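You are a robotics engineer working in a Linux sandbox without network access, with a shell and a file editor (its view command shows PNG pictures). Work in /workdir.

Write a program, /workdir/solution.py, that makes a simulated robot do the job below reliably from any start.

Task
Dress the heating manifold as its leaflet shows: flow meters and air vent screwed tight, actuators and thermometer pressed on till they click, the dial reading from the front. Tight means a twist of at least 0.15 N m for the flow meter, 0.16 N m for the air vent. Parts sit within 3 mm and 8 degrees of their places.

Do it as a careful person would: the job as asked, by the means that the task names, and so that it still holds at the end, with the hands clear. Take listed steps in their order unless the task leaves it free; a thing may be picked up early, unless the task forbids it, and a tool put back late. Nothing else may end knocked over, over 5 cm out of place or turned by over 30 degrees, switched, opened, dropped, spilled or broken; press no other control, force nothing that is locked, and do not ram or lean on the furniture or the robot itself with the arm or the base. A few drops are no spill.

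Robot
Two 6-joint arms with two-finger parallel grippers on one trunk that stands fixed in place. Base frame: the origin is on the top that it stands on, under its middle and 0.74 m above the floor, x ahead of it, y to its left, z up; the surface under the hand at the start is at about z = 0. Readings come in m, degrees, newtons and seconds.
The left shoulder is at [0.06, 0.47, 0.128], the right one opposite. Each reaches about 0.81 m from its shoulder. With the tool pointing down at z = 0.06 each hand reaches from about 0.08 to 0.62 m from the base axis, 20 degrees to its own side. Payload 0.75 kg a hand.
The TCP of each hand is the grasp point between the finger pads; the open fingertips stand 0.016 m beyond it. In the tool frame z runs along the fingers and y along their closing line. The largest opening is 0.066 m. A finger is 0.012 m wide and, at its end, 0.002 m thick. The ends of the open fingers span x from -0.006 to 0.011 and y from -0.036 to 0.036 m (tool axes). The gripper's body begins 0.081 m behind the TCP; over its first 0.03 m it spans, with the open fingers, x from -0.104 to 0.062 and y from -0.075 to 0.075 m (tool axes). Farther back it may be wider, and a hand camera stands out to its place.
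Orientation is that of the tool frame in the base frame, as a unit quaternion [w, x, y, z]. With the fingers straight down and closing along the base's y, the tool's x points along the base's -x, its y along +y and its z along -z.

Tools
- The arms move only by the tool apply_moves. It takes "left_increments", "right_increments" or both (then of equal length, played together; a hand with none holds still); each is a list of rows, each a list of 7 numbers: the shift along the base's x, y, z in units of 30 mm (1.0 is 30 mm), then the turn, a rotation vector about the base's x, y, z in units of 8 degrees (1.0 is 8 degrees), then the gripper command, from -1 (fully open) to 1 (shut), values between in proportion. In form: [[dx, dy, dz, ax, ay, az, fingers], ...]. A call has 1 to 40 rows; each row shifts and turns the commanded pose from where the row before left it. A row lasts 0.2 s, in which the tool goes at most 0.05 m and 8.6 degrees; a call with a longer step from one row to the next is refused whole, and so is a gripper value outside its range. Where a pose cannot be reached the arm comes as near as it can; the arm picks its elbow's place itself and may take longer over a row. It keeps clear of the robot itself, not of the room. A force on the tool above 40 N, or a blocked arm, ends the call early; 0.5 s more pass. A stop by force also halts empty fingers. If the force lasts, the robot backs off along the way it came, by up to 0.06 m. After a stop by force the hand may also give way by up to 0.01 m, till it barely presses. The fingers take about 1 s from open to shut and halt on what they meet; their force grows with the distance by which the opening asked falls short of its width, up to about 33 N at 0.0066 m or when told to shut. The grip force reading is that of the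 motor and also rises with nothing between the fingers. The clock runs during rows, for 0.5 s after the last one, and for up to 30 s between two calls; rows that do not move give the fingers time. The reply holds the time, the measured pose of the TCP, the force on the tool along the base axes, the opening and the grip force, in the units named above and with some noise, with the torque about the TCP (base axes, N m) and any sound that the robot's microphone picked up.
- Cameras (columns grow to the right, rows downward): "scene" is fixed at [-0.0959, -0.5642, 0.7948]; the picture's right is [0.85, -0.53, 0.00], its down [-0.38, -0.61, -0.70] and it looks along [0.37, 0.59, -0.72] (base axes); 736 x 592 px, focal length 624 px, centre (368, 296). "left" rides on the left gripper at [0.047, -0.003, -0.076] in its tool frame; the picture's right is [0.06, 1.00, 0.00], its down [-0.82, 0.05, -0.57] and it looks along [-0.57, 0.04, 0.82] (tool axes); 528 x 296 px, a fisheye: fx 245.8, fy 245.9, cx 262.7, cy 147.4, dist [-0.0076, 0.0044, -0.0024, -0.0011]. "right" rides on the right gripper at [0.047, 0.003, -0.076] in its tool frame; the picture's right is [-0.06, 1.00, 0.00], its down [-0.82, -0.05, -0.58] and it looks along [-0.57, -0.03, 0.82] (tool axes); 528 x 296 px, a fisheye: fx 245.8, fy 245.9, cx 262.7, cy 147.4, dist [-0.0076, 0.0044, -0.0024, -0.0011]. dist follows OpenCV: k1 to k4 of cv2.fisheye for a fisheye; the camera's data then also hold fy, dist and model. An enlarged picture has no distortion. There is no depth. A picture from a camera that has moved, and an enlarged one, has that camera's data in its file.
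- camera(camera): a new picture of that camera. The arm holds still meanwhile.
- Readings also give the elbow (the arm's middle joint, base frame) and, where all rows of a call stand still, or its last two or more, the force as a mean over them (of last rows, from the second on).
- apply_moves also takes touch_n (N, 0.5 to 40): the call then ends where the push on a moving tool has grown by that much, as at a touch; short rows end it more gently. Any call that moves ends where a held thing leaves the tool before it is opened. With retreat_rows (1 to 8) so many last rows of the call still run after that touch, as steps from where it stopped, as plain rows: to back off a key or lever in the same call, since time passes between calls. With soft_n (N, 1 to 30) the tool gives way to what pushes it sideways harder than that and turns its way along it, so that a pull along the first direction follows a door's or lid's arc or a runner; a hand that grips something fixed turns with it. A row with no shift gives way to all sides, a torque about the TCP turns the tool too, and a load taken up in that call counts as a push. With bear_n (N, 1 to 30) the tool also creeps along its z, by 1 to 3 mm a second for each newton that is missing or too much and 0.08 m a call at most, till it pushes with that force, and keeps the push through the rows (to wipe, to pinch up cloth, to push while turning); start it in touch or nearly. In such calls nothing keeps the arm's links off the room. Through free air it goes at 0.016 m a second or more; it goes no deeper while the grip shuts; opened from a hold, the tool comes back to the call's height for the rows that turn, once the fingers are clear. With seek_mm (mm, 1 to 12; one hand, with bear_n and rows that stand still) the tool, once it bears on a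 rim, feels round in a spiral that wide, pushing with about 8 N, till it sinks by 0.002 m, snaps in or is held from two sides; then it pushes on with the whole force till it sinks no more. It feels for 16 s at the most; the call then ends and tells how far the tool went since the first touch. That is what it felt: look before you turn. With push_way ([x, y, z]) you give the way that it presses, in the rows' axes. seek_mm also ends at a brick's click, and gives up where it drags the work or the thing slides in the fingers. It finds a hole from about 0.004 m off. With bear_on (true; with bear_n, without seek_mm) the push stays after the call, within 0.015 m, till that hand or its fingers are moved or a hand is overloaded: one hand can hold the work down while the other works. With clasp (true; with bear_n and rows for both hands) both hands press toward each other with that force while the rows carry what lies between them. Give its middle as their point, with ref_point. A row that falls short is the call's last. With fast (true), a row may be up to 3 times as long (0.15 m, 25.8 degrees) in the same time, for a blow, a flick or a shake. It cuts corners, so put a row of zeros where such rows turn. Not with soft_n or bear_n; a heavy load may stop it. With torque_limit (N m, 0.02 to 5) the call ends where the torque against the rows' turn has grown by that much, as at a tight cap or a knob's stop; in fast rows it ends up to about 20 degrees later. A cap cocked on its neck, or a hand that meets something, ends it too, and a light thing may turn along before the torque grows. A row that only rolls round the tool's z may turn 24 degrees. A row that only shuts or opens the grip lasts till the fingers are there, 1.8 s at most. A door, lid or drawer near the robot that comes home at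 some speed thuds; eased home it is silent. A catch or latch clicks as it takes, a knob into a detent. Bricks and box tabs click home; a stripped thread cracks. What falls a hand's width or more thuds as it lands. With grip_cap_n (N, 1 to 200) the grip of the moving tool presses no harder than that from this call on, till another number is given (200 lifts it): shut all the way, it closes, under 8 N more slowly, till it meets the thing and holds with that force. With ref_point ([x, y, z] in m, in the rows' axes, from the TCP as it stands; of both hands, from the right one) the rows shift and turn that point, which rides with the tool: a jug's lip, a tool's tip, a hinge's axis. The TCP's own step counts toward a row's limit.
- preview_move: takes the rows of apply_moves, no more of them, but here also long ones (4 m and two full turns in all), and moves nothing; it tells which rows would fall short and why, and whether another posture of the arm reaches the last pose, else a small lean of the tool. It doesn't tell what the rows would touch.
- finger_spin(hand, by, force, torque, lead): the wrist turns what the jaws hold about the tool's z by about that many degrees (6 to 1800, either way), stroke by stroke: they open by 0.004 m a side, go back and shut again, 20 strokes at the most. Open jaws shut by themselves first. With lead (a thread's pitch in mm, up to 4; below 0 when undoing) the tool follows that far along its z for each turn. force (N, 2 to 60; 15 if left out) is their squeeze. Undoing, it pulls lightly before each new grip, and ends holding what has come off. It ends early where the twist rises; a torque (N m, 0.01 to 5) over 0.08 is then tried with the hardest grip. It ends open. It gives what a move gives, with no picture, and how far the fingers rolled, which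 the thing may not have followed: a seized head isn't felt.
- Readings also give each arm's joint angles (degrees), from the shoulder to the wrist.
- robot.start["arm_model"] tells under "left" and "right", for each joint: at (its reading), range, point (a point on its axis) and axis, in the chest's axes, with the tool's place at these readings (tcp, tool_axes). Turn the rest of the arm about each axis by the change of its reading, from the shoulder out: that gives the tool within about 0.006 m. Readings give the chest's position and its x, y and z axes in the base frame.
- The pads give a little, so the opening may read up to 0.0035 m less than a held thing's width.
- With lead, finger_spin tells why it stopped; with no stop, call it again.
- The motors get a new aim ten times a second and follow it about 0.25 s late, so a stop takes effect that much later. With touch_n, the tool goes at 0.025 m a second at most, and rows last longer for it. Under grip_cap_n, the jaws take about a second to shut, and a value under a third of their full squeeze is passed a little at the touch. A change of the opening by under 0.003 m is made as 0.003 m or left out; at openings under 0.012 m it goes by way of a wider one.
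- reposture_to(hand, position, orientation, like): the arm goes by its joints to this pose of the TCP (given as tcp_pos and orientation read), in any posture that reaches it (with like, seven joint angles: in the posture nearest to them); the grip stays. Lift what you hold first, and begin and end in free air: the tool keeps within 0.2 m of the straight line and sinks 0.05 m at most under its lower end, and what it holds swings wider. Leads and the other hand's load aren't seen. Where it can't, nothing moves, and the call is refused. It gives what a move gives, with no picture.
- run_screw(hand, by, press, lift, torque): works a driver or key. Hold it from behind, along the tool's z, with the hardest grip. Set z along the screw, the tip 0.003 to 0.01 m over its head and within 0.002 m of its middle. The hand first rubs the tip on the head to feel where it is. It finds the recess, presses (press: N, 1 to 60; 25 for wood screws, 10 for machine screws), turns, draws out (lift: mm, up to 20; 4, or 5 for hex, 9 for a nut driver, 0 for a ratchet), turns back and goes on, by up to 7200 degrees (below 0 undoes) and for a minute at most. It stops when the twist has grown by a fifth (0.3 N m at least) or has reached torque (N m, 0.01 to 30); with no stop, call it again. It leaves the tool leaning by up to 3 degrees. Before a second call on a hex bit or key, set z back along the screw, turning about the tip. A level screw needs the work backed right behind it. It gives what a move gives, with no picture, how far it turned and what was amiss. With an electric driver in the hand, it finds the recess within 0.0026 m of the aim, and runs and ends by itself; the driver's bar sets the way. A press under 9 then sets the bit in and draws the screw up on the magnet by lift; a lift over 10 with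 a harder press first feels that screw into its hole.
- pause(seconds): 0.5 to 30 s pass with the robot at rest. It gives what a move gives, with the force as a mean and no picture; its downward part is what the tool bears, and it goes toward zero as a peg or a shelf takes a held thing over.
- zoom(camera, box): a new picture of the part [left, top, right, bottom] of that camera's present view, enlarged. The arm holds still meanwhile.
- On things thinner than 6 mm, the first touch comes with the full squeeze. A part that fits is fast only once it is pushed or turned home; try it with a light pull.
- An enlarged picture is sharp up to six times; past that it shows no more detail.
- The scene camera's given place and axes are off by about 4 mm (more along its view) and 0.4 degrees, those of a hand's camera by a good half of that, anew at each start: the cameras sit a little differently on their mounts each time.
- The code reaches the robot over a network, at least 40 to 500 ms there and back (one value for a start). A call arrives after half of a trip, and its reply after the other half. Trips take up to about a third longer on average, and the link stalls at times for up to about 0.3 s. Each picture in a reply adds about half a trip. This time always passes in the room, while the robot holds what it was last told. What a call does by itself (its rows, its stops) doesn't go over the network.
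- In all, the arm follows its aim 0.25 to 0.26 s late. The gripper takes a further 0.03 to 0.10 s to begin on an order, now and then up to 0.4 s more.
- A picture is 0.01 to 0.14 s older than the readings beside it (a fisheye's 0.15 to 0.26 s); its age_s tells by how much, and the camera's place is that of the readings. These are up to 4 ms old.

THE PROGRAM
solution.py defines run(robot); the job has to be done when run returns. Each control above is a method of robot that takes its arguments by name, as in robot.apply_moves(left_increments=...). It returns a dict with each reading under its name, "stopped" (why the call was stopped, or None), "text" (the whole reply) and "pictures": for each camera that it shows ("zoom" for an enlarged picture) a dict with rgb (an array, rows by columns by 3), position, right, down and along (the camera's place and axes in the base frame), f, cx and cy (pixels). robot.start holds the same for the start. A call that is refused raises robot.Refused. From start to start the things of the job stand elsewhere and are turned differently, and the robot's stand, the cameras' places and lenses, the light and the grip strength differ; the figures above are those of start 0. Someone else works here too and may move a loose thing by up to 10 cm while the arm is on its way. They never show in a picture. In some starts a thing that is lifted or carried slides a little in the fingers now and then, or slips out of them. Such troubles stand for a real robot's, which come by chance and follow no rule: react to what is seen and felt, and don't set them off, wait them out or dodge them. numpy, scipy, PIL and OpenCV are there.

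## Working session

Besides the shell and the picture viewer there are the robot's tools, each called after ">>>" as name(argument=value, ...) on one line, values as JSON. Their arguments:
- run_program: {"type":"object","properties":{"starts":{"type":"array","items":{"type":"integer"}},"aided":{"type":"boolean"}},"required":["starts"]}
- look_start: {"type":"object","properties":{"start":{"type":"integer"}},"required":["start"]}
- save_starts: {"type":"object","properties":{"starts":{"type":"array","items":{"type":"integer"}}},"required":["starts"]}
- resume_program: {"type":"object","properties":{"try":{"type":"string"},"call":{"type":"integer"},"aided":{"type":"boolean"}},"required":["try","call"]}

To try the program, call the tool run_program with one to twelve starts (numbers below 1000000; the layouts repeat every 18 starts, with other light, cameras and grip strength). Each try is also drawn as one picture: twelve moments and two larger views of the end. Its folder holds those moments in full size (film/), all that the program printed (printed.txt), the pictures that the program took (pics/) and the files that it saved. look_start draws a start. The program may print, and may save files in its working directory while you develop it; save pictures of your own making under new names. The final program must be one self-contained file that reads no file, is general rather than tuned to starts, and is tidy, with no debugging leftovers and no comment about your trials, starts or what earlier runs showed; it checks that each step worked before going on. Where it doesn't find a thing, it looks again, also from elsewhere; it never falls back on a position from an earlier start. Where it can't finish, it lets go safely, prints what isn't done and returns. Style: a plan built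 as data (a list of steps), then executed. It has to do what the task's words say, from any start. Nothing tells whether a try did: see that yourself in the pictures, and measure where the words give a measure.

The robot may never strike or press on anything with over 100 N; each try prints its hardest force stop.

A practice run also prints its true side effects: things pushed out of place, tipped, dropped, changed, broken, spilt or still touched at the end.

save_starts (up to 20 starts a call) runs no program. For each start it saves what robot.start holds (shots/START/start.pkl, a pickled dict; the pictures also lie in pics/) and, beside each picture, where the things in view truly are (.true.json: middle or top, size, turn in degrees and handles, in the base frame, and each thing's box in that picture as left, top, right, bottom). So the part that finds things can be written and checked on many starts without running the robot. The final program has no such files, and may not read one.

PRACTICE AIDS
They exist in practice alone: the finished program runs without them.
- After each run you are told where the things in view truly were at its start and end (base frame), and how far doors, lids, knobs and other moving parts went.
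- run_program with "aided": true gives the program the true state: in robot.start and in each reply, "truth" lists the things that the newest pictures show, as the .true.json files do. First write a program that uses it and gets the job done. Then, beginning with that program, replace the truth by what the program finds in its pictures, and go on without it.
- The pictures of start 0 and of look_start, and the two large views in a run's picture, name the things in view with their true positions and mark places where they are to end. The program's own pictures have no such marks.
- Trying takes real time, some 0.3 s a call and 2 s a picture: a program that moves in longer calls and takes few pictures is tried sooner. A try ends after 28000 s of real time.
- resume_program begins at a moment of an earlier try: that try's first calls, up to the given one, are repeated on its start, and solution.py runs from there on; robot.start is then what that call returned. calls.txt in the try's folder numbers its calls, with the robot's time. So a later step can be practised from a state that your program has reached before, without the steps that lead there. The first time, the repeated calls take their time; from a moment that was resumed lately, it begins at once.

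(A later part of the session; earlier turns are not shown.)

```bash
cd /workdir && cat src/d_arm.py src/e_parts.py
```

```text
# ---------------------------------------------------------------- the arms

STIFFNESS = np.array([3.3, 3.3, 3.4, 0.88, 1.9, 0.4])          # N m for each degree
SAG = np.array([0, 0.155, 0.125, 0, 0.3, 0])                   # degrees for each N m of the arm's weight
DRAG = np.array([0.13, 0.235, 0.13, 0.15, 0.17, 0.17])         # degrees that friction takes without a load
OPENING = 66 * MM
# How far off an arm may be: joint zeros (degrees), its foot (m), its camera's place (m) and axes (rad).
ARM_DOUBT = np.array([1.5, 1.0, 1.0, 3.0, 2.0, 2.0, *[2.5 * MM] * 6, *[0.005] * 3])


class Setback(Exception):
    """A step did not go as it should."""


def friction_band(joints):
    """How far each joint's command leads it when it stands freely, and how much more it takes to move it."""
    elbow = UPPER_ARM * np.sin(np.radians(joints[1] + UPPER_BEND))
    wrist = elbow + FOREARM * np.sin(np.radians(joints[1] + joints[2]))
    hand = wrist + 0.09 * np.sin(np.radians(joints[1] + joints[2] + joints[4]))
    weight = np.array([0, 8.3 * (elbow + hand) + 3.9 * wrist, 3.9 * (wrist - elbow) + 8.3 * (hand - elbow),
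                       0, 8.3 * (hand - wrist), 0])
    return -SAG * weight, DRAG + 0.075 * np.abs(weight)


class Arm:
    """One arm: its readings, where its tool truly is, and moves that make up for sag and friction."""

    def __init__(self, rig, name, start):
        self.rig, self.name = rig, name
        self.signs = np.array([-1, 1, 1, -1, 1, -1]) if name == "left" else np.ones(6)
        self.side = 1 if name == "left" else -1
        self.errors = np.zeros(len(ARM_DOUBT))
        self.fingers = -1.0
        self.shoulder = np.array(start["arm_model"][name]["point"][1]) + start["chest position"]
        self.read(start)
        self.command = self.reading
        self.mount = inverse(self.reading) @ View(start["pictures"][name]).pose

    def read(self, reply):
        w, x, y, z = reply[self.name + "_orientation"]
        self.reading = pose(reply[self.name + "_tcp_pos"], Rotation.from_quat([x, y, z, w]).as_matrix())
        self.posture = [float(angle) for angle in reply[self.name + "_joint angles"]]
        self.joints = backward(self.shoulder, self.reading, np.delete(self.posture, 2) * self.signs)
        self.width = reply[self.name + "_width"]
        self.twist = -np.dot(reply[self.name + "_moment"], self.reading[:3, 2])

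    @property
    def tool(self):
        return self.true_tool(self.errors)

    @property
    def camera(self):
        return self.tool @ self.true_mount(self.errors)

    def true_tool(self, errors):
        return forward(self.shoulder + errors[6:9], self.joints + errors[:6])

    def true_mount(self, errors):
        return nudge(self.mount, errors[9:])

    def joints_for(self, tool, margin=0.0):
        """The joint readings at which the tool truly has this pose; None if it can't with so much of SPARE left."""
        joints = backward(self.shoulder + self.errors[6:9], tool) - self.errors[:6]
        mirrored = joints * self.signs
        within = (JOINT_LOW + margin * SPARE < mirrored) & (mirrored < JOINT_HIGH - margin * SPARE)
        return joints if within.all() else None

    def strain(self, tool):
        """How awkward a pose is for the arm; infinite where it has no room to correct it."""
        joints = self.joints_for(tool, 1.0)
        if joints is None:
            return np.inf
        return (max(0, 45 - joints[2]) / 15) ** 2 + (joints[3] / 60) ** 2 + (joints[5] / 200) ** 2

    def within_reach(self, tool):
        """The pose, moved as little as needed toward the middle of the arm's range."""
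        way = unit((self.hub[:3, 3] - tool[:3, 3]) * [1, 1, 0])
        for distance in np.arange(0, 0.2, 0.01):
            if self.joints_for(shifted(tool, distance * way), 0.6) is not None:
                return shifted(tool, distance * way)
        return tool

    def over(self, inward, radius, z, tilt=0.0, roll=0.0):
        """A tool pose at a heading toward the robot's middle and a distance from the shoulder, tilted outward."""
        around = turn(UP, -self.side * inward)
        position = self.shoulder * [1, 1, 0] + around @ [radius, 0, z]
        return pose(position, around @ turn(AXIS_Y, -tilt) @ turn(UP, roll) @ DOWN)

    @property
    def rest(self):
        return self.over(0, 0.26, 0.25)

    @property
    def hub(self):
        return self.over(40, 0.34, 0.26)

    def restate(self):
        """Name the command outright, so that it is known exactly."""
        self.command = forward(self.shoulder, self.joints + friction_band(self.joints)[0])
        x, y, z, w = Rotation.from_matrix(self.command[:3, :3]).as_quat()
        self.rig.call("reposture_to", hand=self.name, position=self.command[:3, 3].tolist(), orientation=[w, x, y, z],
                      like=self.posture)

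    def path(self, waypoints, step, ease=True):
        """Joint readings along straight lines of the wrist through the waypoints, slowing down at the end."""
        path = [self.joints]
        for number, tool in enumerate(waypoints, 1):
            start, end = path[-1], self.joints_for(tool)
            if end is None:
                raise Setback(f"the {self.name} arm can't reach {tool[:3, 3].round(3)}")
            a, b = (forward(self.shoulder, joints) @ pose((0, 0, -HAND)) for joints in (start, end))
            length = np.linalg.norm(b[:3, 3] - a[:3, 3])
            swing = np.abs(end - start)[3:].max() / 7 + abs(end[0] - start[0]) / 12
            count = int(np.ceil(max(length / step, swing, 1)))
            shares = list(np.arange(1, count + 1) / count)
            while ease and number == len(waypoints) and length * (1 - ([0] + shares)[-2]) > 4 * MM:
                shares.insert(-1, 0.4 * ([0] + shares)[-2] + 0.6)
            for share in shares:
                joints = start + share * (end - start)
                wrist = pose(a[:3, 3] + share * (b[:3, 3] - a[:3, 3]), forward(self.shoulder, joints)[:3, :3])
                path.append(backward(self.shoulder, wrist @ pose((0, 0, HAND)), joints))
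        return path

    def rows_to(self, commands):
        """Rows that take the command through these poses."""
        rows = []
        for a, b in zip([self.command, *commands], commands):
            shift, swing = b[:3, 3] - a[:3, 3], turn_vector(b[:3, :3] @ a[:3, :3].T)
            count = int(np.ceil(max(np.linalg.norm(shift) / 0.048, np.linalg.norm(swing) / 8.4, 1)))
            rows += [[*shift / count / 0.03, *swing / count / 8, self.fingers]] * count
        return rows

    def still(self, count=2):
        return [[0, 0, 0, 0, 0, 0, self.fingers]] * count

    def play(self, rows, **options):
        """Run rows, in as many calls as they need, and keep track of the command; gives the last reply."""
        for first in range(0, len(rows), 40):
            some = np.array(rows[first:first + 40], float)
            reply = self.rig.call("apply_moves", **{self.name + "_increments": some.tolist()}, **options)
            for row in some:
                swing = Rotation.from_rotvec(8 * row[3:6], degrees=True).as_matrix()
                self.command = pose(self.command[:3, 3] + 0.03 * row[:3], swing @ self.command[:3, :3])
            if reply["stopped"] or "out of reach" in reply["text"]:
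                self.restate()
                if not (reply["stopped"] and options):
                    raise Setback(f"the {self.name} arm was stopped: {reply['stopped'] or 'out of reach'}")
                break
        return reply

    def flex(self, joints, force):
        """How far each joint's command has to lead it for the tool to exert a force."""
        here = forward(self.shoulder, joints)[:3, 3]
        levers = [np.degrees(forward(self.shoulder, joints + step)[:3, 3] - here) / 0.01 for step in np.eye(6) * 0.01]
        return np.array(levers) @ force / STIFFNESS

    def move(self, *waypoints, step=0.04, push=0.0, **options):
        """Go through the waypoints, each joint's command leading it by what sag and friction take; then push down."""
        path = self.path(waypoints, step)
        ways, commands = np.zeros(6), []
        for before, after in zip(path, path[1:]):
            ways = np.where(np.abs(after - before) > 0.02, np.sign(after - before), ways)
            rest, drag = friction_band(after)
            commands.append(forward(self.shoulder, after + rest + ways * drag))
        if push:
            flex = self.flex(after, -push * UP)
            ways = np.clip(flex / drag, -1, 1)
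            commands = commands[:-1] + [forward(self.shoulder, after + rest + ways * drag + flex)] * 2
        return self.play(self.rows_to(commands) + self.still(), **options)

    def sweep(self, tools, pace, **options):
        """Turn through poses round a part; where the tool stands upright it just rolls, by pace degrees a row."""
        if angle_between(tools[-1][:3, 2], -UP) > 4:
            return self.move(*tools, **options)
        degrees = self.joints_for(tools[-1])[5] - self.joints[5]
        count = 1 + int(abs(degrees) / pace)
        row = [0, 0, 0, *self.command[:3, 2] * degrees / count / 8, self.fingers]
        return self.play([row] * count + self.still(), **options)

    def feel_in(self):
        """Bear down and feel round till the held part sinks into its hole."""
        self.play(self.still(4), bear_n=5, seek_mm=4, push_way=[0, 0, -1])
        self.restate()

    def miss(self, tool):
        """How far the tool is from a pose, with a degree counted as a millimetre."""
        here = self.tool
        return max(np.linalg.norm(tool[:3, 3] - here[:3, 3]),
                   np.linalg.norm(turn_vector(tool[:3, :3] @ here[:3, :3].T)) * MM)

    def settle(self, tool, within=0.8 * MM, tries=4):
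        for _ in range(tries):
            if self.miss(tool) < within:
                break
            self.move(tool, step=0.01)

    def open_to(self, width):
        self.fingers = float(np.clip(1 - 2 * width / OPENING, -1, 1))
        self.play(self.still(2))


# ---------------------------------------------------------------- the kit (mm)

BOARD_TOP = 9 * MM
PORT_X, END_X, RED_Y, BLUE_Y = (-65, -5, 55), 118.1, 50, -45
BAR_TOP, BOSS_TOP, VALVE_TOP, POCKET_TOP = 78.7, 93, 95, 103
NEEDLE = 160.0                                                 # degrees from the dial's lettering to its needle


def manifold_shape():
    """Origin under the plate's middle, the ball valves toward -x, the red bar toward +y."""
    shape = Shape(2.0)
    shape.box((0, 0, 4.7), (328.2, 168.2, 3), STEEL, 0.3, 2)
    for y, cue in ((RED_Y, RED), (BLUE_Y, BLUE)):
        shape.box((15, y, BAR_TOP - 16.7), (249.4, 33.4, 33.4), BRASS, 4.5, 2)
        shape.box((-136.9, y, BAR_TOP + 7.4), (42.8, 11.1, 8.2), cue, 2)
        shape.box((-134, y, BAR_TOP - 16), (48, 30, 30))
        shape.box((144, y, BAR_TOP - 16), (10, 28, 28))
    for x in (*PORT_X, END_X):
        shape.cylinder((x, RED_Y), BAR_TOP, BOSS_TOP, 12.3, ANY)
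        shape.rim((x, RED_Y), BOSS_TOP - 0.3, 12.3, ANY)
        shape.rim((x, RED_Y), BOSS_TOP, 7.6, ANY)
    for x in PORT_X:
        shape.cylinder((x, BLUE_Y), BAR_TOP, BAR_TOP + 5, 16)
        shape.cylinder((x, BLUE_Y), BAR_TOP + 5, VALVE_TOP - 1, 13.3, ANY)
        shape.rim((x, BLUE_Y), VALVE_TOP - 1, 13.3, ANY, 1)
        shape.rim((x, BLUE_Y), VALVE_TOP, 12, ANY)
        shape.cylinder((x, BLUE_Y), VALVE_TOP, VALVE_TOP + 5.2, 1.9, STEEL)
        shape.rim((x, BLUE_Y), VALVE_TOP + 5.2, 1.9, STEEL, 1)
    shape.cylinder((END_X, BLUE_Y), BAR_TOP, POCKET_TOP, 8.8, ANY)
    shape.rim((END_X, BLUE_Y), POCKET_TOP - 0.4, 8.8, ANY)
    shape.rim((END_X, BLUE_Y), POCKET_TOP, 4.5, ANY)
    for x in (-103, 82):
        shape.box((x, 2.5, 27), (10, 145, 42))
    return shape


def flow_meter_shape():
    shape = Shape(1.2)
    shape.cylinder((0, 0), 0, 15, 6.5)
    shape.drum(15, 35, 12.65, RED)
    shape.cylinder((0, 0), 35, 69, 7.5, ANY)
    shape.rim((0, 0), 69, 7.5, ANY, 1)
    return shape


def vent_shape():
    shape = Shape(1.5)
    shape.cylinder((0, 0), 0, 20, 6.5)
    shape.drum(20, 53, 16.6, BRASS)
    shape.cylinder((0, 0), 53, 56, 14.9)
    shape.rim((0, 0), 56, 14.9, ANY)
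    shape.drum(56, 64, 4.5, GREY)
    return shape


def ring_shape():
    shape = Shape(1.5, bore=13.9)
    shape.drum(0, 9, 19.3, GREY)
    shape.cylinder((0, 0), 9, 15, 16.35)
    shape.rim((0, 0), 15, 16.35, WHITE, -1)
    shape.rim((0, 0), 15, 13.9, DARK, 1)
    shape.rim((0, 0), 15, 13.9, GREY, -1, inward=True)
    shape.rim((0, 0), 0, 13.9, GREY, 1, inward=True)
    return shape


def actuator_shape():
    shape = Shape(1.8)
    shape.drum(0, 47, 20.55, WHITE)
    shape.cylinder((0, 0), 47, 52, 18)
    shape.drum(52, 54, 7.9, BLUE)
    for z in (14, 20):
        shape.rim((0, 0), z, 20.55, ANY)
    shape.rim((0, 0), 52, 17.8, ANY)
    shape.rim((0, 0), 0, 16.5, ANY)
    return shape


def thermometer_shape():
    shape = Shape(1.5)
    shape.cylinder((0, 0), 0, 20, 4)
    shape.drum(20, 32.5, 20, STEEL)
    shape.rim((0, 0), 33.5, 18.7, WHITE)
    return shape


def dial_shape():
    """The ticks and the needle of the thermometer's dial, whose lettering runs along x."""
    shape, face = Shape(0.8), 33.5 * UP
    shape.cylinder((0, 0), 20, 33, 20)
    for degrees in range(-30, 211, 20):
        out, across, _ = turn(UP, degrees).T
        shape.rod(face + 15 * out, face + 17.2 * out, 0.45, DARK)
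        shape.rod(face + 16.1 * out - 0.2 * across, face + 16.1 * out + 0.2 * across, 1.35, DARK)
    shape.rod(face, face + 11 * turn(UP, NEEDLE)[:, 0], 0.45, RED, 1.5)
    return shape


def board_shape():
    shape = Shape(8.0)
    shape.box((0, 0, -4.5), (840, 300, 9), RED)
    return shape


@dataclass(frozen=True, eq=False)
class Kind:
    """A kind of part. Heights count from its foot; the fingers hold it by its drum, from tip upward."""
    name: str
    shape: Shape
    colour: int
    width: float
    tip: float
    middle: float
    height: float
    lean: float
    least_evidence: float


FLOW_METER = Kind("flow meter", flow_meter_shape(), RED, 26 * MM, 19 * MM, 27 * MM, 69 * MM, 90, 90)
VENT = Kind("air vent", vent_shape(), BRASS, 34 * MM, 27 * MM, 40 * MM, 64 * MM, 90, 110)
RING = Kind("adapter ring", ring_shape(), GREY, 38.5 * MM, 2 * MM, 8 * MM, 15 * MM, 20, 55)
ACTUATOR = Kind("actuator", actuator_shape(), WHITE, 42 * MM, 20 * MM, 27 * MM, 54 * MM, 90, 150)
THERMOMETER = Kind("dial thermometer", thermometer_shape(), WHITE, 40.5 * MM, 21 * MM, 28 * MM, 33.5 * MM, 52, 100)
KINDS = FLOW_METER, VENT, RING, ACTUATOR, THERMOMETER
STEMMED = FLOW_METER, VENT, THERMOMETER
MANIFOLD, BOARD, DIAL = manifold_shape(), board_shape(), dial_shape()


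@dataclass(frozen=True, eq=False)
class Port:
    """A part's place on the manifold, with the heights of its foot as it enters, as it rests loose and when home."""
    name: str
    kind: Kind
    xy: tuple
    mouth: float
    rest: float
    seat: float
    needs: "Port" = None

    def foot(self, height):
        return pose(np.array([*self.xy, height]) * MM)


BOSSES = [Port(f"flow meter {n}", FLOW_METER, (x, RED_Y), BOSS_TOP, 86.6, 82) for n, x in enumerate(PORT_X, 1)]
END_BOSS = Port("air vent", VENT, (END_X, RED_Y), BOSS_TOP, 88, 82)
VALVES = [Port(f"adapter ring {n}", RING, (x, BLUE_Y), VALVE_TOP, 83, 83) for n, x in enumerate(PORT_X, 1)]
COLLARS = [Port(f"actuator {n}", ACTUATOR, valve.xy, 98, 93, 92, valve) for n, valve in enumerate(VALVES, 1)]
POCKET = Port("thermometer", THERMOMETER, (END_X, BLUE_Y), POCKET_TOP, 84, 83)
```

```bash
cd /workdir && cat src/b_kin.py src/f_rig.py src/g_find.py
```

```text
# ---------------------------------------------------------------- kinematics

UPPER_ARM, UPPER_BEND, FOREARM, HAND = 0.3059, 11.31, 0.3, 0.2
AXIS_Y = np.array([0.0, 1.0, 0.0])
DOWN = np.diag([-1.0, 1.0, -1.0])
# Degrees as an arm reads them; its waist turns toward the trunk as the reading grows.
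JOINT_LOW = np.array([-60.0, -100.0, 23.0, -110.0, 12.0, -172.0])
JOINT_HIGH = np.array([76.0, 68.0, 170.0, 110.0, 122.0, 172.0])
SPARE = np.array([2.5, 3.0, 6.0, 15.0, 5.0, 12.0])


def forward(shoulder, joints):
    """Tool pose for the joints: waist, shoulder, elbow, forearm roll, wrist pitch and tool roll."""
    waist, lift, elbow, twist, pitch, roll = joints
    upper, fore = np.radians([lift + UPPER_BEND, lift + elbow])
    reach = [UPPER_ARM * np.sin(upper) + FOREARM * np.sin(fore), 0, UPPER_ARM * np.cos(upper) + FOREARM * np.cos(fore)]
    rotation = (Rotation.from_euler("ZY", [waist, lift + elbow], degrees=True)
                * Rotation.from_euler("ZYZ", [twist, pitch, roll], degrees=True)).as_matrix()
    return pose(shoulder + turn(UP, waist) @ reach + HAND * rotation[:, 2], rotation)


def backward(shoulder, tool, near=np.zeros(6)):
    """Joints for a tool pose, the roll nearest to near's; the elbow is straight where the arm is too short."""
    wrist = tool[:3, 3] - HAND * tool[:3, 2] - shoulder
    span = np.linalg.norm(wrist)
    bend = np.arccos(np.clip((span ** 2 - UPPER_ARM ** 2 - FOREARM ** 2) / (2 * UPPER_ARM * FOREARM), -1, 1))
    upper = (np.arctan2(np.hypot(*wrist[:2]), wrist[2])
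             - np.arctan2(FOREARM * np.sin(bend), UPPER_ARM + FOREARM * np.cos(bend)))
    waist, lift, elbow = heading(wrist), np.degrees(upper) - UPPER_BEND, np.degrees(bend) + UPPER_BEND
    rest = Rotation.from_euler("ZY", [waist, lift + elbow], degrees=True).as_matrix().T @ tool[:3, :3]
    twist, roll = heading(rest[:, 2]), heading([-rest[2, 0], rest[2, 1]])
    pitch = angle_between(rest[:, 2], UP)
    return np.array([waist, lift, elbow, twist, pitch, near[5] + wrap(roll - near[5])])


# ---------------------------------------------------------------- the hand as its own camera sees it (mm)

FINGER_EDGE = np.array([(11.88, 11.3, -4), (8.72, 0.13, 15.9), (-1.37, -0.15, 14.96), (-17.86, 4.51, -30)])
FINGER_PATCHES = (
    np.array([(8.7, 0.1, 15.9), (-1.4, -0.15, 15), (-28, 7.3, -57), (-10, 10, -85), (20, 65, -80), (19.5, 38, -52)]),
    np.array([(20, 10, -38), (21.5, 19, -37), (21.5, 35, -37), (19, 45, -39), (5, 62, -55), (-5, 12, -60)]))
WIDE_BOX = (114, 0, 414, 200)


class Fingers:
    """The edges of both fingers near their tips, in the tool's frame."""

    def __init__(self, width):
        self.width = width

    def corners(self, points):
        return [(points * MM + [0, self.width / 2, 0]) * [1, side, 1] for side in (1, -1)]

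    def outline(self, view, placed, blockers=()):
        points, along, out = [], [], []
        for corners in self.corners(FINGER_EDGE):
            for start, end, count in zip(corners, corners[1:], (14, 5, 24)):
                line = np.linspace(start, end, count + 2)[1:-1]
                points += list(line)
                along += [unit(end - start)] * count
                out += list(unit(line - corners.mean(0)))
        outline = Outline(np.array(points), np.array(along), np.array(out), np.full(len(points), DARK))
        return outline.only(view.shows(view.pixel(carry(placed, outline.points))))

    def hide(self, view, placed):
        mask = np.zeros(view.hidden.shape, np.uint8)
        for corners in (corners for patch in FINGER_PATCHES for corners in self.corners(patch)):
            border = np.concatenate([np.linspace(a, b, 12) for a, b in zip(corners, np.roll(corners, -1, 0))])
            cv2.fillPoly(mask, [np.clip(view.pixel(carry(placed, border)), -3000, 3000).astype(np.int32)], 1)
        view.hidden |= cv2.dilate(mask, np.ones((7, 7), np.uint8)) > 0


# ---------------------------------------------------------------- the robot and what it believes

SEEN = 0.6                                                     # share of a shape's edges that has to show


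def gaussian_prior(placed, covariance):
    whiten = np.linalg.inv(np.linalg.cholesky(covariance))
    return lambda at: whiten @ difference(placed, at)


class Rig:
    """Both arms, and a Kalman filter over their errors and the manifold's place (x, y, heading)."""

    def __init__(self, robot):
        self.robot, self.snaps = robot, 0
        self.arms = self.left, self.right = [Arm(self, name, robot.start) for name in ("left", "right")]
        count = len(ARM_DOUBT)
        self.slots = {self.left: slice(0, count), self.right: slice(count, 2 * count)}
        self.doubt = np.concatenate([ARM_DOUBT, ARM_DOUBT, [20 * MM, 20 * MM, 3.0]])
        self.state, self.covariance = np.zeros(len(self.doubt)), np.diag(self.doubt ** 2)
        for arm in self.arms:
            arm.errors = self.state[self.slots[arm]]

    def call(self, control, **arguments):
        try:
            reply = getattr(self.robot, control)(**arguments)
        except self.robot.Refused as refusal:
            raise Setback(f"{control} was refused: {refusal}") from refusal
        self.snaps += "heard: snap" in reply["text"]
        for arm in self.arms if "left_tcp_pos" in reply else ():
            arm.read(reply)
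        return reply

    def picture(self, camera, box=None):
        reply = self.call("camera", camera=camera) if box is None else self.call(
            "zoom", camera=camera, box=[int(edge) for edge in box])
        return View(reply["pictures"][camera if box is None else "zoom"])

    def look(self, arm, box=WIDE_BOX):
        """A picture from a hand, with the fingers masked."""
        view = self.picture(arm.name, box)
        view.pose = arm.camera
        Fingers(arm.width).hide(view, inverse(arm.true_mount(arm.errors)))
        return view

    def manifold(self, state=None):
        x, y, degrees = (self.state if state is None else state)[-3:]
        return pose((x, y, BOARD_TOP), turn(UP, degrees))

    def put_manifold(self, seen):
        self.state[-3:] = *seen[:2, 3], heading(seen[:3, 0])

    def loosen_manifold(self, shift, degrees):
        self.covariance[-3:, -3:] += np.diag([shift, shift, degrees]) ** 2

    def learn(self, view, shape, predict, jitter, blockers=(), start=None):
        """Fit a shape whose pose in the view predict(state) gives, and update the filter if it is seen."""
        expected = predict(self.state)
        slopes = np.column_stack([difference(expected, predict(self.state + 0.01 * step)) / (0.01 * size)
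                                  for step, size in zip(np.diag(self.doubt), self.doubt)])
        spread = (slopes @ (self.covariance + np.diag(jitter * self.doubt) ** 2) @ slopes.T
                  + np.diag([0.3 * MM] * 3 + [0.001] * 3) ** 2)
        prior = gaussian_prior(expected, spread)
        fit = fit_shape(view, shape, expected if start is None else start, prior, blockers=blockers)
        if fit.support < 0.75:
            guesses = [turned(expected, turn(UP, degrees), np.zeros(3)) for degrees in (-3, 0, 3)]
            found = search_shape(view, shape, guesses, 0.13 * view.f, prior, blockers)
            fit = max(fit, found, key=lambda each: each.support * each.count ** 0.25)
        if fit.support > SEEN:
            gain = self.covariance @ slopes.T @ np.linalg.inv(spread)
            self.state += gain @ difference(expected, fit.placed)
            self.covariance -= gain @ (spread - np.linalg.inv(fit.information)) @ gain.T
        return fit

    def learn_mount(self, arm):
        slot = self.slots[arm]
        return self.learn(self.picture(arm.name, WIDE_BOX), Fingers(arm.width),
                          lambda state: inverse(arm.true_mount(state[slot])), 0.05)

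    def learn_manifold(self, arm, view, blockers=(), start=None):
        """Gives the manifold's pose as this view shows it, or None; blockers are (shape, pose) pairs."""
        slot, blockers = self.slots[arm], [(shape, inverse(view.pose) @ where) for shape, where in blockers]

        def predict(state):
            return inverse(arm.true_tool(state[slot]) @ arm.true_mount(state[slot])) @ self.manifold(state)

        fit = self.learn(view, MANIFOLD, predict, 0.1, blockers, start)
        view.pose = arm.camera
        return view.pose @ fit.placed if fit.support > SEEN else None


# ---------------------------------------------------------------- finding things

def level_grid(xs, ys, z):
    return np.stack(np.broadcast_arrays(xs[:, None], ys[None], z), -1)


def likely_places(view, shape, cue, level, foot, step, headings=(0,)):
    """Where a view, laid flat, best shows the shape's section at a level in its colour: (score, pose), best first."""
    grid = level_grid(np.arange(-0.12, 0.62, step), np.arange(-0.72, 0.72, step), foot + level)
    points = carry(inverse(view.pose), grid)
    pixels = view.pixel(points)
    shown = view.shows(pixels) & (points[..., 2] > 0.01)
    if not shown.any():
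        return []
    chart = view.read(np.full(len(grid), cue), pixels)
    chart = np.clip(chart - np.median(chart[shown]), -1.5, 1.5) * shown
    size = max(np.hypot(*(np.abs(solid[:2]) + solid[3:5])) for solid in shape.solids) + 5 * step
    span = step * np.arange(-int(size / step), int(size / step) + 1)
    scores = []
    for degrees in headings:
        around = level_grid(span, span, level) @ turn(UP, degrees)
        gaps = shape.distance(around.reshape(-1, 3)).reshape(around.shape[:2])
        inside, outside = gaps < 0, (step < gaps) & (gaps < 5 * step)
        scores.append(cv2.filter2D(chart, -1, inside / inside.sum() - outside / outside.sum()))
    best = np.max(scores, 0)
    peaks = np.argwhere((best >= cv2.dilate(best, np.ones((17, 17), np.uint8))) & (best > 0))
    places = [(best[i, j], pose([*grid[i, j, :2], foot], turn(UP, headings[np.argmax([s[i, j] for s in scores])])))
              for i, j in peaks]
    return sorted(places, key=lambda place: -place[0])


def find_level(view, shape, cue, level, step):
    """The best fit of a long thing that lies level on the board's top."""
    fits = []
    for _, place in likely_places(view, shape, cue, level, BOARD_TOP, step, range(0, 360, 4))[:2]:
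        for flip in (0, 180):
            guess = inverse(view.pose) @ place @ pose(rotation=turn(UP, flip))
            prior = gaussian_prior(guess, np.diag([0.05, 0.03, 0.015, 0.06, 0.06, 0.1]) ** 2)
            guesses = [guess @ pose((along, 0, 0), turn(UP, degrees))
                       for along in (-0.06, -0.03, 0, 0.03, 0.06) for degrees in (-3, 0, 3)]
            span = 0.02 * view.f / np.linalg.norm(guess[:3, 3])
            fit = search_shape(view, shape, guesses, span, prior, pitch=2, tries=8)
            fits.append(fit_shape(view, shape, fit.placed, prior, reaches=(8, 8, 6, 4, 3, 2, 1.5, 1.2)))
    return max(fits, key=lambda fit: fit.support * fit.count ** 0.25, default=Fit(np.eye(4)))


@dataclass(eq=False)
class Part:
    """A part, its foot's pose, the share of its edges that the picture showed, and their length less the rest's."""
    kind: Kind
    pose: np.ndarray
    support: float = 1.0
    evidence: float = 0.0
    setbacks: int = 0

    @property
    def middle(self):
        return carry(self.pose, UP * self.kind.middle)

    @property
    def tilt(self):
        return angle_between(self.pose[:3, 2], UP)


def resting(kind, xy, tilt=0, toward=0):
    """The pose of a part on the board with its middle over xy and its top tilted toward a heading."""
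    rotation = turn(UP, toward) @ turn(AXIS_Y, tilt)
    rise = np.interp(tilt, [0, 90, 180], [kind.middle + 5 * MM * (kind in STEMMED), kind.width / 2, kind.height - kind.middle])
    return pose([*xy[:2], BOARD_TOP + rise], rotation) @ pose(-UP * kind.middle)


def any_pose(kind, xy):
    """Guesses for all the ways in which a part may rest."""
    return [resting(kind, xy), resting(kind, xy, 180), *(resting(kind, xy, kind.lean, way) for way in range(0, 360, 30))]


def fit_part(view, kind, guesses, span, blockers, doubt, axes=np.eye(3)):
    """The part as it best fits the view within span of a guessed pose; the first guess is the likeliest.

    doubt: how far it may lie from the guess along (mm) and about (degrees) the axes. blockers: (shape, pose) pairs.
    """
    eye, middle, axes = inverse(view.pose), UP * kind.middle, view.pose[:3, :3].T @ axes
    guesses, blockers = [eye @ guess for guess in guesses], [(shape, eye @ where) for shape, where in blockers]
    pixels = span * view.f / np.linalg.norm(carry(guesses[0], middle))
    by_tilt = {}
    for guess, start in best_starts(view, kind.shape, guesses, pixels, blockers, max(1.5, pixels / 10)):
        by_tilt.setdefault(round(angle_between(guess[:3, 2], eye[:3, 2]) / 10), []).append((guess, start))
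    best = Part(kind, view.pose @ guesses[0], 0.0)
    for guess, start in (pair for group in by_tilt.values() for pair in group[:2 + len(group) // 16]):
        def prior(at):
            return np.concatenate([(carry(at, middle) - carry(guess, middle)) @ axes / MM,
                                   turn_vector(at[:3, :3] @ guess[:3, :3].T) @ axes]) / doubt

        fit = fit_shape(view, kind.shape, start, prior, (4, 3, 2, 1.5, 1.2), blockers)
        evidence = fit.count * (2 * fit.support - 1) * kind.shape.spacing - 3 * np.sum(prior(fit.placed) ** 2)
        evidence *= 1 if angle_between(guess[:3, 2], guesses[0][:3, 2]) < 40 else 0.75
        if evidence > best.evidence:
            best = Part(kind, view.pose @ fit.placed, fit.support, evidence)
    return read_dial(view, best) if kind is THERMOMETER else best


def read_dial(view, part):
    """Turn a thermometer's pose so that its dial's lettering runs along x; without a needle it is no thermometer."""
    if carry(inverse(part.pose), view.pose[:3, 3])[2] < part.kind.height:
        return part
    placed = inverse(view.pose) @ part.pose
    angles, radii = np.radians(np.arange(360.0))[:, None], np.linspace(3 * MM, 13 * MM, 12)
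    face = np.stack(np.broadcast_arrays(radii * np.cos(angles), radii * np.sin(angles), part.kind.height), -1)
    redness = view.read(np.full(360, RED), view.pixel(carry(placed, face))).mean(1)
    redness -= np.median(redness)
    if redness.max() < 0.12:
        return Part(part.kind, part.pose, 0.0)
    near = redness.argmax() + np.arange(-15, 16)
    placed = placed @ pose(rotation=turn(UP, np.average(near, weights=np.maximum(redness[near % 360], 0) ** 2) - NEEDLE))
    strict = copy(view)
    strict.leniency = 0.0
    prior = gaussian_prior(placed, np.diag([4 * MM] * 3 + [0.1, 0.1, 0.15]) ** 2)
    guesses = [placed @ pose(rotation=turn(UP, degrees)) for degrees in (0, -5, 5)]
    starts = best_starts(strict, DIAL, guesses, 2.5 * MM * view.f / np.linalg.norm(placed[:3, 3]), (), 1.0)[:2]
    fits = [fit_shape(strict, DIAL, start, prior, (2, 1.5, 1.2, 1.2)) for _, start in starts]
    fit = max(fits, key=lambda fit: fit.support, default=Fit(placed))
    return Part(part.kind, view.pose @ (fit.placed if fit.support > 0.7 else placed), max(part.support, fit.support),
                part.evidence + 60 * (fit.support > 0.7))


def fit_resting(view, kind, guesses, span, blockers):
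    tilt = 8 if kind is RING else 2
    return fit_part(view, kind, guesses, span, blockers, (20, 20, 4, tilt, tilt, 20))


def in_plain_view(view, point, blockers):
    """Whether the view shows all round a point, from well above it."""
    eye, around = view.pose[:3, 3], point + [0.02 * turn(UP, degrees)[0] for degrees in range(0, 360, 45)]
    return (angle_between(eye - point, UP) < 58 and view.shows(view.pixel(carry(inverse(view.pose), around))).all()
            and not any(shape.hides(carry(inverse(where), eye), carry(inverse(where), [point, point * [1, 1, 0]])).all()
                        for shape, where in blockers))


def detect(view, blockers):
    """All loose parts in a view: each kind is fitted wherever a patch of its colour and size shows."""
    parts, found = [], []
    for kind in KINDS:
        places = [place for score, place in likely_places(view, kind.shape, kind.colour, kind.middle, BOARD_TOP, 2 * MM)
                  if score > 0.35 and in_plain_view(view, place[:3, 3] + UP * kind.middle, blockers)]
        parts += [fit_resting(view, kind, any_pose(kind, place[:2, 3]), 12 * MM, blockers) for place in places[:5]]
    for part in sorted(parts, key=lambda part: -part.evidence):
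        if part.evidence > part.kind.least_evidence and all(np.linalg.norm(part.middle - f.middle) > 0.03 for f in found):
            found.append(part)
    return found
```

```bash
cd /workdir && cat src/h_bench.py src/j_plan.py src/t_log.py
```

```text
# ---------------------------------------------------------------- room for the hands

HAND_BOXES = (((-19, -75, -98), (20, 75, -74)), ((20, -9, -93), (61, 9, -73)),
              ((-113, -22, -137), (-62, 22, -95)), ((-38, -26, -200), (31, 26, -85)))
LEANS = (0, *(way * lean for lean in (8, 16, 24, 32, 40, 48, 60, 75, 90, 105, 120, 135) for way in (1, -1)))
SPINS = range(0, 360, 15)
STEEPEST = 52                                                  # degrees of the tool from the vertical
TRAVEL_FLOOR = 0.1                                             # clears every loose part, seen or not
APPROACH_GAP, RELEASE_GAP = 16 * MM, 9 * MM


def box_points(low, high, spacing):
    lines = [np.linspace(a, b, 1 + int(np.ceil((b - a) / spacing))) for a, b in zip(low, high)]
    points = np.stack(np.meshgrid(*lines), -1).reshape(-1, 3)
    return points[((points == low) | (points == high)).any(1)]


@lru_cache
def hand_points(width):
    """Points all over the hand, in the tool's frame."""
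    points = [box_points(low, high, 13) for low, high in HAND_BOXES]
    for z in range(16, -75, -6):
        back, front = (np.interp(z, [-75, -55, 16], edge) for edge in ([-19, -27, -1.4], [20, 29, 8.7]))
        inner, outer = np.interp(z, [-55, 16], [7, 0]), np.interp(z, [-55, -37, 16], [27, 25, 2])
        section = [(back, inner), (front, inner), (0.6 * back, outer), (3, outer), (0.85 * front, outer)]
        points.append([(x, side * (y + width / 2 / MM), z) for x, y in section for side in (1, -1)])
    return np.vstack(points) * MM


def part_points(kind):
    return np.array([(*turn(UP, degrees)[0, :2] * radius, z + end * half)
                     for _, _, z, radius, _, half in kind.shape.solids
                     for end in (-1, 0, 1) for degrees in range(0, 360, 30)])


def grip(kind, lean, spin):
    """The tool's pose in a part's frame, spun about its axis and leant about the closing line."""
    rotation, angle = turn(UP, spin) @ turn(AXIS_Y, -lean) @ DOWN, np.radians(abs(lean))
    height = kind.tip + (6 * np.cos(angle) + 5 * np.sin(angle)) * MM if abs(lean) < STEEPEST else kind.middle
    pad = np.array([0 if lean == 0 and kind in (FLOW_METER, VENT) else 3.5, 0, 10]) * MM
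    return pose(UP * height - rotation @ pad, rotation)


def backed(tool, distance):
    return tool @ pose((0, 0, -distance))


def standoff(kind):
    """How far back the open fingers stand just clear of a part."""
    return max(30 * MM, kind.height - kind.tip + 6 * MM)


class Bench:
    """What is known to stand on the table, and the ways for the hands among it."""

    def __init__(self, rig):
        self.rig, self.board_place = rig, np.eye(4)
        self.loose, self.holders, self.mounted = [], [], {}
        self.body, self.leaflet = Shape(), Shape()
        self.body.cylinder((0, 0), 0, 600, 60)
        for arm in rig.arms:
            self.body.cylinder(arm.shoulder[:2] / MM, 0, 25, 110)
            self.body.cylinder(arm.shoulder[:2] / MM, 0, 220, 70)
        self.leaflet.box((100, 0, 100), (200, 900, 400))

    @property
    def board(self):
        return self.rig.manifold() @ self.board_place

    def note_holder(self, kind, foot):
        """Remember the empty holder that a part with a stem was drawn from."""
        self.holders = [(kind, foot)] + [held for held in self.holders if np.linalg.norm((held[1] - foot)[:3, 3]) > 0.02]

    def fixtures(self, besides=None):
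        """The manifold and what is on it, as (shape, pose) pairs."""
        manifold = self.rig.manifold()
        return [(MANIFOLD, manifold), *((port.kind.shape, manifold @ foot)
                                        for port, foot in self.mounted.items() if port is not besides)]

    def obstacles(self, besides=None):
        """All that the hands keep off; the leaflet is taken to lean back from anywhere behind the board."""
        board = self.board
        behind = unit(board[:3, 1] * np.sign(board[0, 1]))
        leaflet = pose(board[:3, 3] + 0.165 * behind, turn(UP, heading(behind)) @ turn(AXIS_Y, 17))
        return [*self.fixtures(besides), (self.body, np.eye(4)), (self.leaflet, leaflet),
                *((part.kind.shape, part.pose) for part in self.loose if part is not besides)]

    def room(self, points, obstacles):
        """The least gap between the points and anything; the ground, well known, may come nearer."""
        ground = min(points[:, 2].min(), BOARD.distance(carry(inverse(self.board), points)).min())
        room = 3 * ground + 3 * MM
        for shape, where in obstacles:
            local = carry(inverse(where), points)
            local = local[shape.within(local, 0.04)]
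            room = min(room, shape.distance(local).min() if len(local) else 0.04)
        return room

    def cost(self, arm, tools, width, obstacles):
        """How hard it is for a hand to take all these poses; infinite if it can't."""
        tilt = angle_between(tools[0][:3, 2], -UP)
        strain = max(arm.strain(tool) for tool in tools) if tilt < STEEPEST else np.inf
        if strain == np.inf:
            return strain
        room = self.room(np.vstack([carry(tool, hand_points(width)) for tool in tools]), obstacles) / MM
        return strain + (tilt / 25) ** 2 + (max(0, 12 - room) / 4) ** 2 if room > 2.5 else np.inf

    def grips(self, arm, kind, foot, rise, gap, besides, leans=LEANS):
        """{(lean, spin): cost} for the grips with which a hand can come to a part's pose, and lift it by rise."""
        obstacles, costs = self.obstacles(besides), {}
        for lean, spin in product(leans, SPINS):
            tool = foot @ grip(kind, lean, spin)
            tools = [tool, backed(tool, standoff(kind) / 2), backed(tool, standoff(kind)), shifted(tool, rise * UP)]
            costs[lean, spin] = self.cost(arm, tools, kind.width + gap, obstacles)
        return {key: cost for key, cost in costs.items() if cost < np.inf}

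    def vantage(self, point, distance):
        """The hand, and the pose for it, that best looks down on a point from a distance."""
        obstacles = self.obstacles()
        options = [(arm, backed(pose(point, turn(UP, spin) @ turn(AXIS_Y, lean) @ DOWN), distance))
                   for arm in self.rig.arms for lean in (0, 15, -15, 30, -30) for spin in range(0, 360, 30)]
        costs = [self.cost(arm, [tool, backed(tool, -0.02)], OPENING, obstacles) for arm, tool in options]
        if min(costs) == np.inf:
            raise Setback(f"no hand can look at {point.round(3)}")
        return options[np.argmin(costs)]

    def route(self, arm, goal, load=np.zeros((0, 3)), besides=None):
        """Waypoints up, across and down to a goal, as low as is clear; load: points of what the hand holds."""
        obstacles, points = self.obstacles(besides), np.vstack([hand_points(round(arm.width, 3)), load])

        def sweep(path):
            return np.vstack([carry(forward(arm.shoulder + arm.errors[6:9], joints + arm.errors[:6]), points)
                              for joints in path])

        start, options = arm.tool, []
        for via, height in product(([], [arm.hub]), np.arange(max(start[2, 3], goal[2, 3]), 0.33, 0.015)):
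            way = [arm.within_reach(shifted(tool, UP * (height - tool[2, 3]))) for tool in (start, *via, goal)] + [goal]
            if any(arm.joints_for(tool) is None for tool in way):
                continue
            up, most, whole = (arm.path(way[:count], 0.015, ease=False) for count in (1, -1, len(way)))
            across = sweep(most[len(up) - 1:])
            if across[:, 2].min() > TRAVEL_FLOOR:
                ends = self.room(sweep(whole[1:len(up)] + whole[len(most):]), obstacles)
                allowed = min(self.room(carry(tool, points), obstacles) for tool in (start, goal))
                options.append((min(self.room(across, obstacles), ends + max(14 * MM, 18 * MM - allowed)), way))
                if options[-1][0] > 16 * MM:
                    break
        room, way = max(options, key=lambda option: option[0], default=(0, None))
        if room < 6 * MM:
            raise Setback(f"the {arm.name} hand has no clear way to {goal[:3, 3].round(3)}")
        return way

    def free_spots(self, part):
        """Points on the board with room for a part and the hand, the best first."""
        grid = level_grid(np.arange(-0.375, 0.38, 0.03), np.arange(-0.105, 0.11, 0.03), 0.02).reshape(-1, 3)
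        grid = carry(self.board, grid)
        obstacles = self.obstacles(part) + [(kind.shape, foot) for kind, foot in self.holders]
        room = np.min([shape.distance(carry(inverse(where), grid)) for shape, where in obstacles], 0)
        merit = np.minimum(room, 0.1) - 0.25 * np.linalg.norm(grid - part.middle, axis=1)
        return [grid[i] for i in np.argsort(-merit) if room[i] > 0.05]

    def longest_stroke(self, port):
        """(arm, lean, spins): the widest clockwise sweep that a hand can make round a part in its port."""
        foot, obstacles, strokes = self.rig.manifold() @ port.foot(port.seat), self.obstacles(port), []
        for arm, lean in product(self.rig.arms, LEANS[:9]):
            spins = range(0, -720, -10)
            tools = [foot @ grip(port.kind, lean, spin) for spin in spins[:36]]
            clear = [self.cost(arm, [tool, shifted(tool, 6 * MM * UP), backed(tool, standoff(port.kind))],
                               port.kind.width + RELEASE_GAP, obstacles) < np.inf for tool in tools]
            for is_clear, run in groupby(spins, key=lambda spin: clear[-spin // 10 % 36]):
                run = list(run)
                if is_clear and len(run) > 3:
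                    strokes.append((10 * len(run) - 4 * abs(lean), arm, lean, run))
        if not strokes:
            raise Setback(f"no hand can turn the {port.name}")
        return max(strokes, key=lambda stroke: stroke[0])[1:]


# ---------------------------------------------------------------- the plan

TRIES = 5


@dataclass
class Step:
    """A Fitter's method and what it works on. Nothing more is done after a vital step has failed."""
    name: str
    action: object
    arguments: tuple = ()
    vital: bool = False


def preparation(fitter):
    return [Step("find the manifold", fitter.find_manifold, vital=True),
            *(Step(f"calibrate the {arm.name} arm", fitter.calibrate, (arm,), vital=True) for arm in fitter.rig.arms),
            Step("find the parts", fitter.survey, ({FLOW_METER: 3, VENT: 1, RING: 3, ACTUATOR: 3, THERMOMETER: 1},))]


def far_first(fitter, ports):
    """Ports in the order in which the arm that brings their parts doesn't reach over what it has set."""
    parts = [part.middle for part in fitter.bench.loose if part.kind is ports[0].kind] or [np.zeros(3)]
    arm = min(fitter.rig.arms, key=lambda arm: np.linalg.norm(arm.shoulder - np.mean(parts, 0)))
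    return sorted(ports, key=lambda port: -np.linalg.norm((fitter.rig.manifold() @ port.foot(0))[:3, 3] - arm.shoulder))


def leaflet(fitter):
    """The leaflet's steps, in its order."""
    screw, press = ("screw tight", fitter.screw), ("press home", fitter.press)
    steps = []
    for ports, fastening in ((BOSSES, [screw]), ([END_BOSS], [screw]), (VALVES, []), (COLLARS, [press]), ([POCKET], [press])):
        for port, (verb, action) in product(far_first(fitter, ports), [("set in", fitter.set_in), *fastening]):
            steps.append(Step(f"{verb} the {port.name}", action, (port,)))
    return steps


def attempt(fitter, step):
    """Try a step a few times, recovering after each setback; tells whether it is done."""
    for _ in range(TRIES):
        try:
            step.action(*step.arguments)
            return True
        except Setback as setback:
            print(f"{step.name}: {setback}")
        try:
            fitter.recover()
        except Setback as setback:
            print(f"recovering: {setback}")
    return False


def execute(fitter, steps):
    """Run steps in their order; gives those that aren't done."""
    undone = []
    for number, step in enumerate(steps):
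        if not attempt(fitter, step):
            if step.vital or fitter.load:
                return undone + steps[number:]
            undone.append(step)
    return undone


def run(robot):
    fitter = Fitter(robot)
    undone = execute(fitter, preparation(fitter))
    if not any(step.vital for step in undone):
        undone = execute(fitter, leaflet(fitter))
    undone += execute(fitter, [Step("draw the hands clear", fitter.park)])
    print("Not done: " + "; ".join(step.name for step in undone) if undone else "The manifold is dressed.")


# ================================================================ debugging harness (not part of the final file)
import pickle, io, traceback, time, functools, os
np.set_printoptions(suppress=True, precision=1, linewidth=200)
RESUME = None        # (run folder, call number)
STOP_AFTER = None    # name of the last step to run
CAP, TRIES = 2700, 3
SKIP = ()            # words in the names of steps to leave out
class G: log = []; snaps = {}; depth = 0; n = 0; out = None; truth = []; rig = None; t = 0; pic = None; lastpic = 0
def note(*a):
    print(f"{G.n:4d} {G.t:6.0f} " + "  " * G.depth + " ".join(str(x) for x in a), file=G.out, flush=True)
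def extra(r):
    return " | ".join(l for l in r["text"].split("\n") if l and not l.startswith(("left_", "right_", "time_s", "chest", "left joints", "right joints", "truth")) and "cx and cy" not in l)[:300]
_call = Rig.call
def call(self, control, **kw):
    try:
        r = _call(self, control, **kw)
    except Setback as e:
        note("REFUSED", e); raise
    G.n += 1; G.t = r.get("time_s", G.t); G.rig = self
    keep = {k: v for k, v in r.items() if k != "pictures"}
    keep["pictures"] = {k: {a: b for a, b in p.items() if a != "rgb"} for k, p in (r.get("pictures") or {}).items()}
    if keep["pictures"]: G.truth = r.get("truth", []); G.lastpic = G.n
    G.log.append(dict(n=G.n, call=control, kw=kw, r=keep, manifold=self.manifold(), state={
        a.name: dict(joints=a.joints, tool=a.tool, camera=a.camera, width=a.width, twist=a.twist, command=a.command) for a in self.arms}))
    if r.get("stopped") or "heard" in r["text"] or "out of reach" in r["text"] or "seek_mm" in kw: note("!!", extra(r).replace("; the commanded pose is now the measured one", ""))
    if time.time() - G.t0 > CAP: note("CAP"); raise Enough
    return r
Rig.call = call
def tru(kind, P):
    c = carry(P, UP * kind.height / 2); ts = [t for t in G.truth if t["name"] == kind.name]
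    if not ts: return ""
    t = min(ts, key=lambda t: np.linalg.norm(np.array(t["centre"]) - c))
    return f"err {(c - t['centre']) * 1000} truetilt {t['tilt']:.0f}" + (f" dyaw {wrap(heading(P[:3, 0]) - t['yaw']):.1f}" if kind is THERMOMETER else "")
def brief(x):
    if isinstance(x, Part): return f"<{x.kind.name} {x.middle * 1000} tilt {x.tilt:.0f} sup {x.support:.2f} ev {x.evidence:.0f} {tru(x.kind, x.pose)}>"
    if isinstance(x, (Port, Kind, Arm)): return x.name
    if isinstance(x, np.ndarray) and x.shape == (4, 4): return f"{x[:3, 3] * 1000}/{angle_between(x[:3, 2], UP):.0f}"
    if isinstance(x, (list, tuple)): return "(" + ", ".join(brief(y) for y in x[:6]) + ")"
    if isinstance(x, float): return f"{x:.3f}"
    if isinstance(x, (View, dict)): return "-"
    return str(x)[:40]
def traced(cls, name, args=True, after=None, entry=True):
    f = getattr(cls, name)
    @functools.wraps(f)
    def g(self, *a, **k):
        if entry: note(name, brief(a) if args else "")
        G.depth += entry
        try: r = f(self, *a, **k)
        except Setback as e:
            if not getattr(e, "told", 0): note("SETBACK in", name, e); e.told = 1
            raise
        finally: G.depth -= entry
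        if after: note(" " * entry + name + " ->", after(self, a, r))
        return r
    setattr(cls, name, g)
def man_err(M):
    ts = [t for t in G.truth if t["name"] == "heating manifold"]
    return "" if not ts or M is None else f"err {(M[:3, 3] - [*ts[0]['centre'][:2], BOARD_TOP]) * 1000} {wrap(heading(M[:3, 0]) - ts[0]['yaw']):.1f}"
def force(a): return np.array([e for e in G.log if "left_tcp_pos" in e["r"]][-1]["r"][a.name + "_wrist_force"])
for name in ("find_manifold", "calibrate", "survey", "take", "put", "aim", "recover", "push_home", "park"): traced(Fitter, name, args=name in ("calibrate", "take"))
traced(Fitter, "observe", entry=False, after=lambda s, a, r: "\n" .join([""] + [" " * 22 + brief(p) for p in r]))
traced(Fitter, "plan_move", entry=False, after=lambda s, a, r: r and f"{r[0].name} lean {angle_between(r[1][:3, 2], -UP):.0f} to {brief(r[3])}")
traced(Fitter, "shut_on", entry=False, after=lambda s, a, r: f"{s.arm.width * 1000:.1f} {brief(s.arm.tool)}")
traced(Fitter, "see_load", entry=False, after=lambda s, a, r: f"held {s.load.held[:3, 3] * 1000} axis {s.load.held[:3, 2] * 57.3}")
traced(Fitter, "see_mounted", entry=False, after=lambda s, a, r: f"{a[0].name} z {s.bench.mounted[a[0]][2, 3] * 1000 - a[0].seat:.1f} above seat, spin {heading(s.bench.mounted[a[0]][:3, 0]):.1f}")
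traced(Fitter, "lower", entry=False, after=lambda s, a, r: f"{r} off {(s.arm.tool[:3, 3] - a[0][:3, 3]) * 1000} F {force(s.arm)}")
traced(Fitter, "stroke", entry=False, after=lambda s, a, r: f"{r} twist {s.arm.twist:.2f} off {(s.arm.tool[:3, 3] - min(a[0], key=s.arm.miss)[:3, 3]) * 1000} F {force(s.arm)}")
traced(Fitter, "go", entry=False)
traced(Arm, "sweep", entry=False, after=lambda s, a, r: f"n {len(a[0])} roll {s.joints[5]:.0f} twist {s.twist:.2f} miss {s.miss(a[0][-1]) * 1000:.1f}")
traced(Bench, "longest_stroke", entry=False, after=lambda s, a, r: f"{r[0].name} lean {r[1]} {r[2][0] - r[2][-1]}")
traced(Rig, "learn", entry=False, after=lambda s, a, r: f"sup {r.support:.2f} n {r.count} " + (man_err(s.manifold()) if a[1] is MANIFOLD else ""))
_fit_part = fit_part
G.quiet = False
def fit_part(view, kind, guesses, *a, **k):
    r = _fit_part(view, kind, guesses, *a, **k)
    if not G.quiet:
        note("fit", brief(r), "moved", (r.middle - carry(guesses[0], UP * kind.middle)) * 1000)
        G.log[-1].setdefault("fits", []).append(dict(kind=kind.name, pose=r.pose, guesses=guesses, args=(a[0], a[2], *a[3:]), eye=view.pose,
            blockers=[(next((k.name for k in KINDS if k.shape is s), "manifold"), w) for s, w in a[1]]))
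    return r
_detect = detect
def detect(view, blockers):
    G.quiet = True
    try: r = _detect(view, blockers)
    finally: G.quiet = False
    G.log[-1].setdefault("fits", []).extend(dict(kind=p.kind.name, pose=p.pose, eye=view.pose, blockers=[]) for p in r)
    return r
def named():
    d = {k.name + "#k": k for k in KINDS}; d.update({p.name + "#p": p for p in (*BOSSES, END_BOSS, *VALVES, *COLLARS, POCKET)})
    d.update({k: v for k, v in globals().items() if isinstance(v, type) and v.__module__ == __name__}); return d
def freeze(x, robot):
    ids = {id(v): k for k, v in named().items()}; ids[id(robot)] = "robot"
    class P(pickle.Pickler):
        def persistent_id(self, o): return ids.get(id(o))
    b = io.BytesIO(); P(b).dump(x); return b.getvalue()
def thaw(data, robot):
    d = named(); d["robot"] = robot
    class U(pickle.Unpickler):
        def persistent_load(self, k): return d[k]
    f = U(io.BytesIO(data)).load()
    for a in f.rig.arms: a.errors = f.rig.state[f.rig.slots[a]]
    return f
class Enough(Exception): pass
_attempt = attempt
def attempt(fitter, step):
    if any(w in step.name for w in SKIP) or step.name in G.done: return True
    G.snaps[G.n] = (list(G.done), freeze(fitter, fitter.rig.robot))
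    note("=====", step.name); G.depth = 1; t, c = time.time(), time.process_time()
    r = _attempt(fitter, step); G.depth = 0; G.done.append(step.name)
    note(f"===== {'done' if r else 'FAILED'} real {time.time() - t:.0f} s cpu {time.process_time() - c:.0f} s")
    pickle.dump(dict(log=G.log, snaps=G.snaps), open("log.pkl", "wb"))
    if step.name == STOP_AFTER: raise Enough
    if not r and step.name.startswith("set in"): G.done += [v + step.name[6:] for v in ("screw tight", "press home")]
    return r
_run = run
def run(robot):
    global Fitter
    G.out = open("trace.txt", "w"); G.log = []; G.snaps = {}; G.done = []; G.n = 0; t0 = G.t0 = time.time(); keep = Fitter
    if RESUME:
        G.n = RESUME[1]; G.done, data = pickle.load(open(f"/workdir/runs/{RESUME[0]}/log.pkl", "rb"))["snaps"][G.n]
        f = thaw(data, robot); Fitter = lambda robot: f
        _a = globals()["attempt"]
        def once(fitter, step): globals()["Fitter"] = keep; return _a(fitter, step)
        globals()["attempt"] = once
    try: _run(robot)
    except Enough: pass
    except Exception: note(traceback.format_exc()); print(traceback.format_exc()[-600:])
    finally: pickle.dump(dict(log=G.log, snaps=G.snaps), open("log.pkl", "wb"))
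    print(f"calls {G.n} sim {G.t:.0f} s real {time.time() - t0:.0f} s")
```

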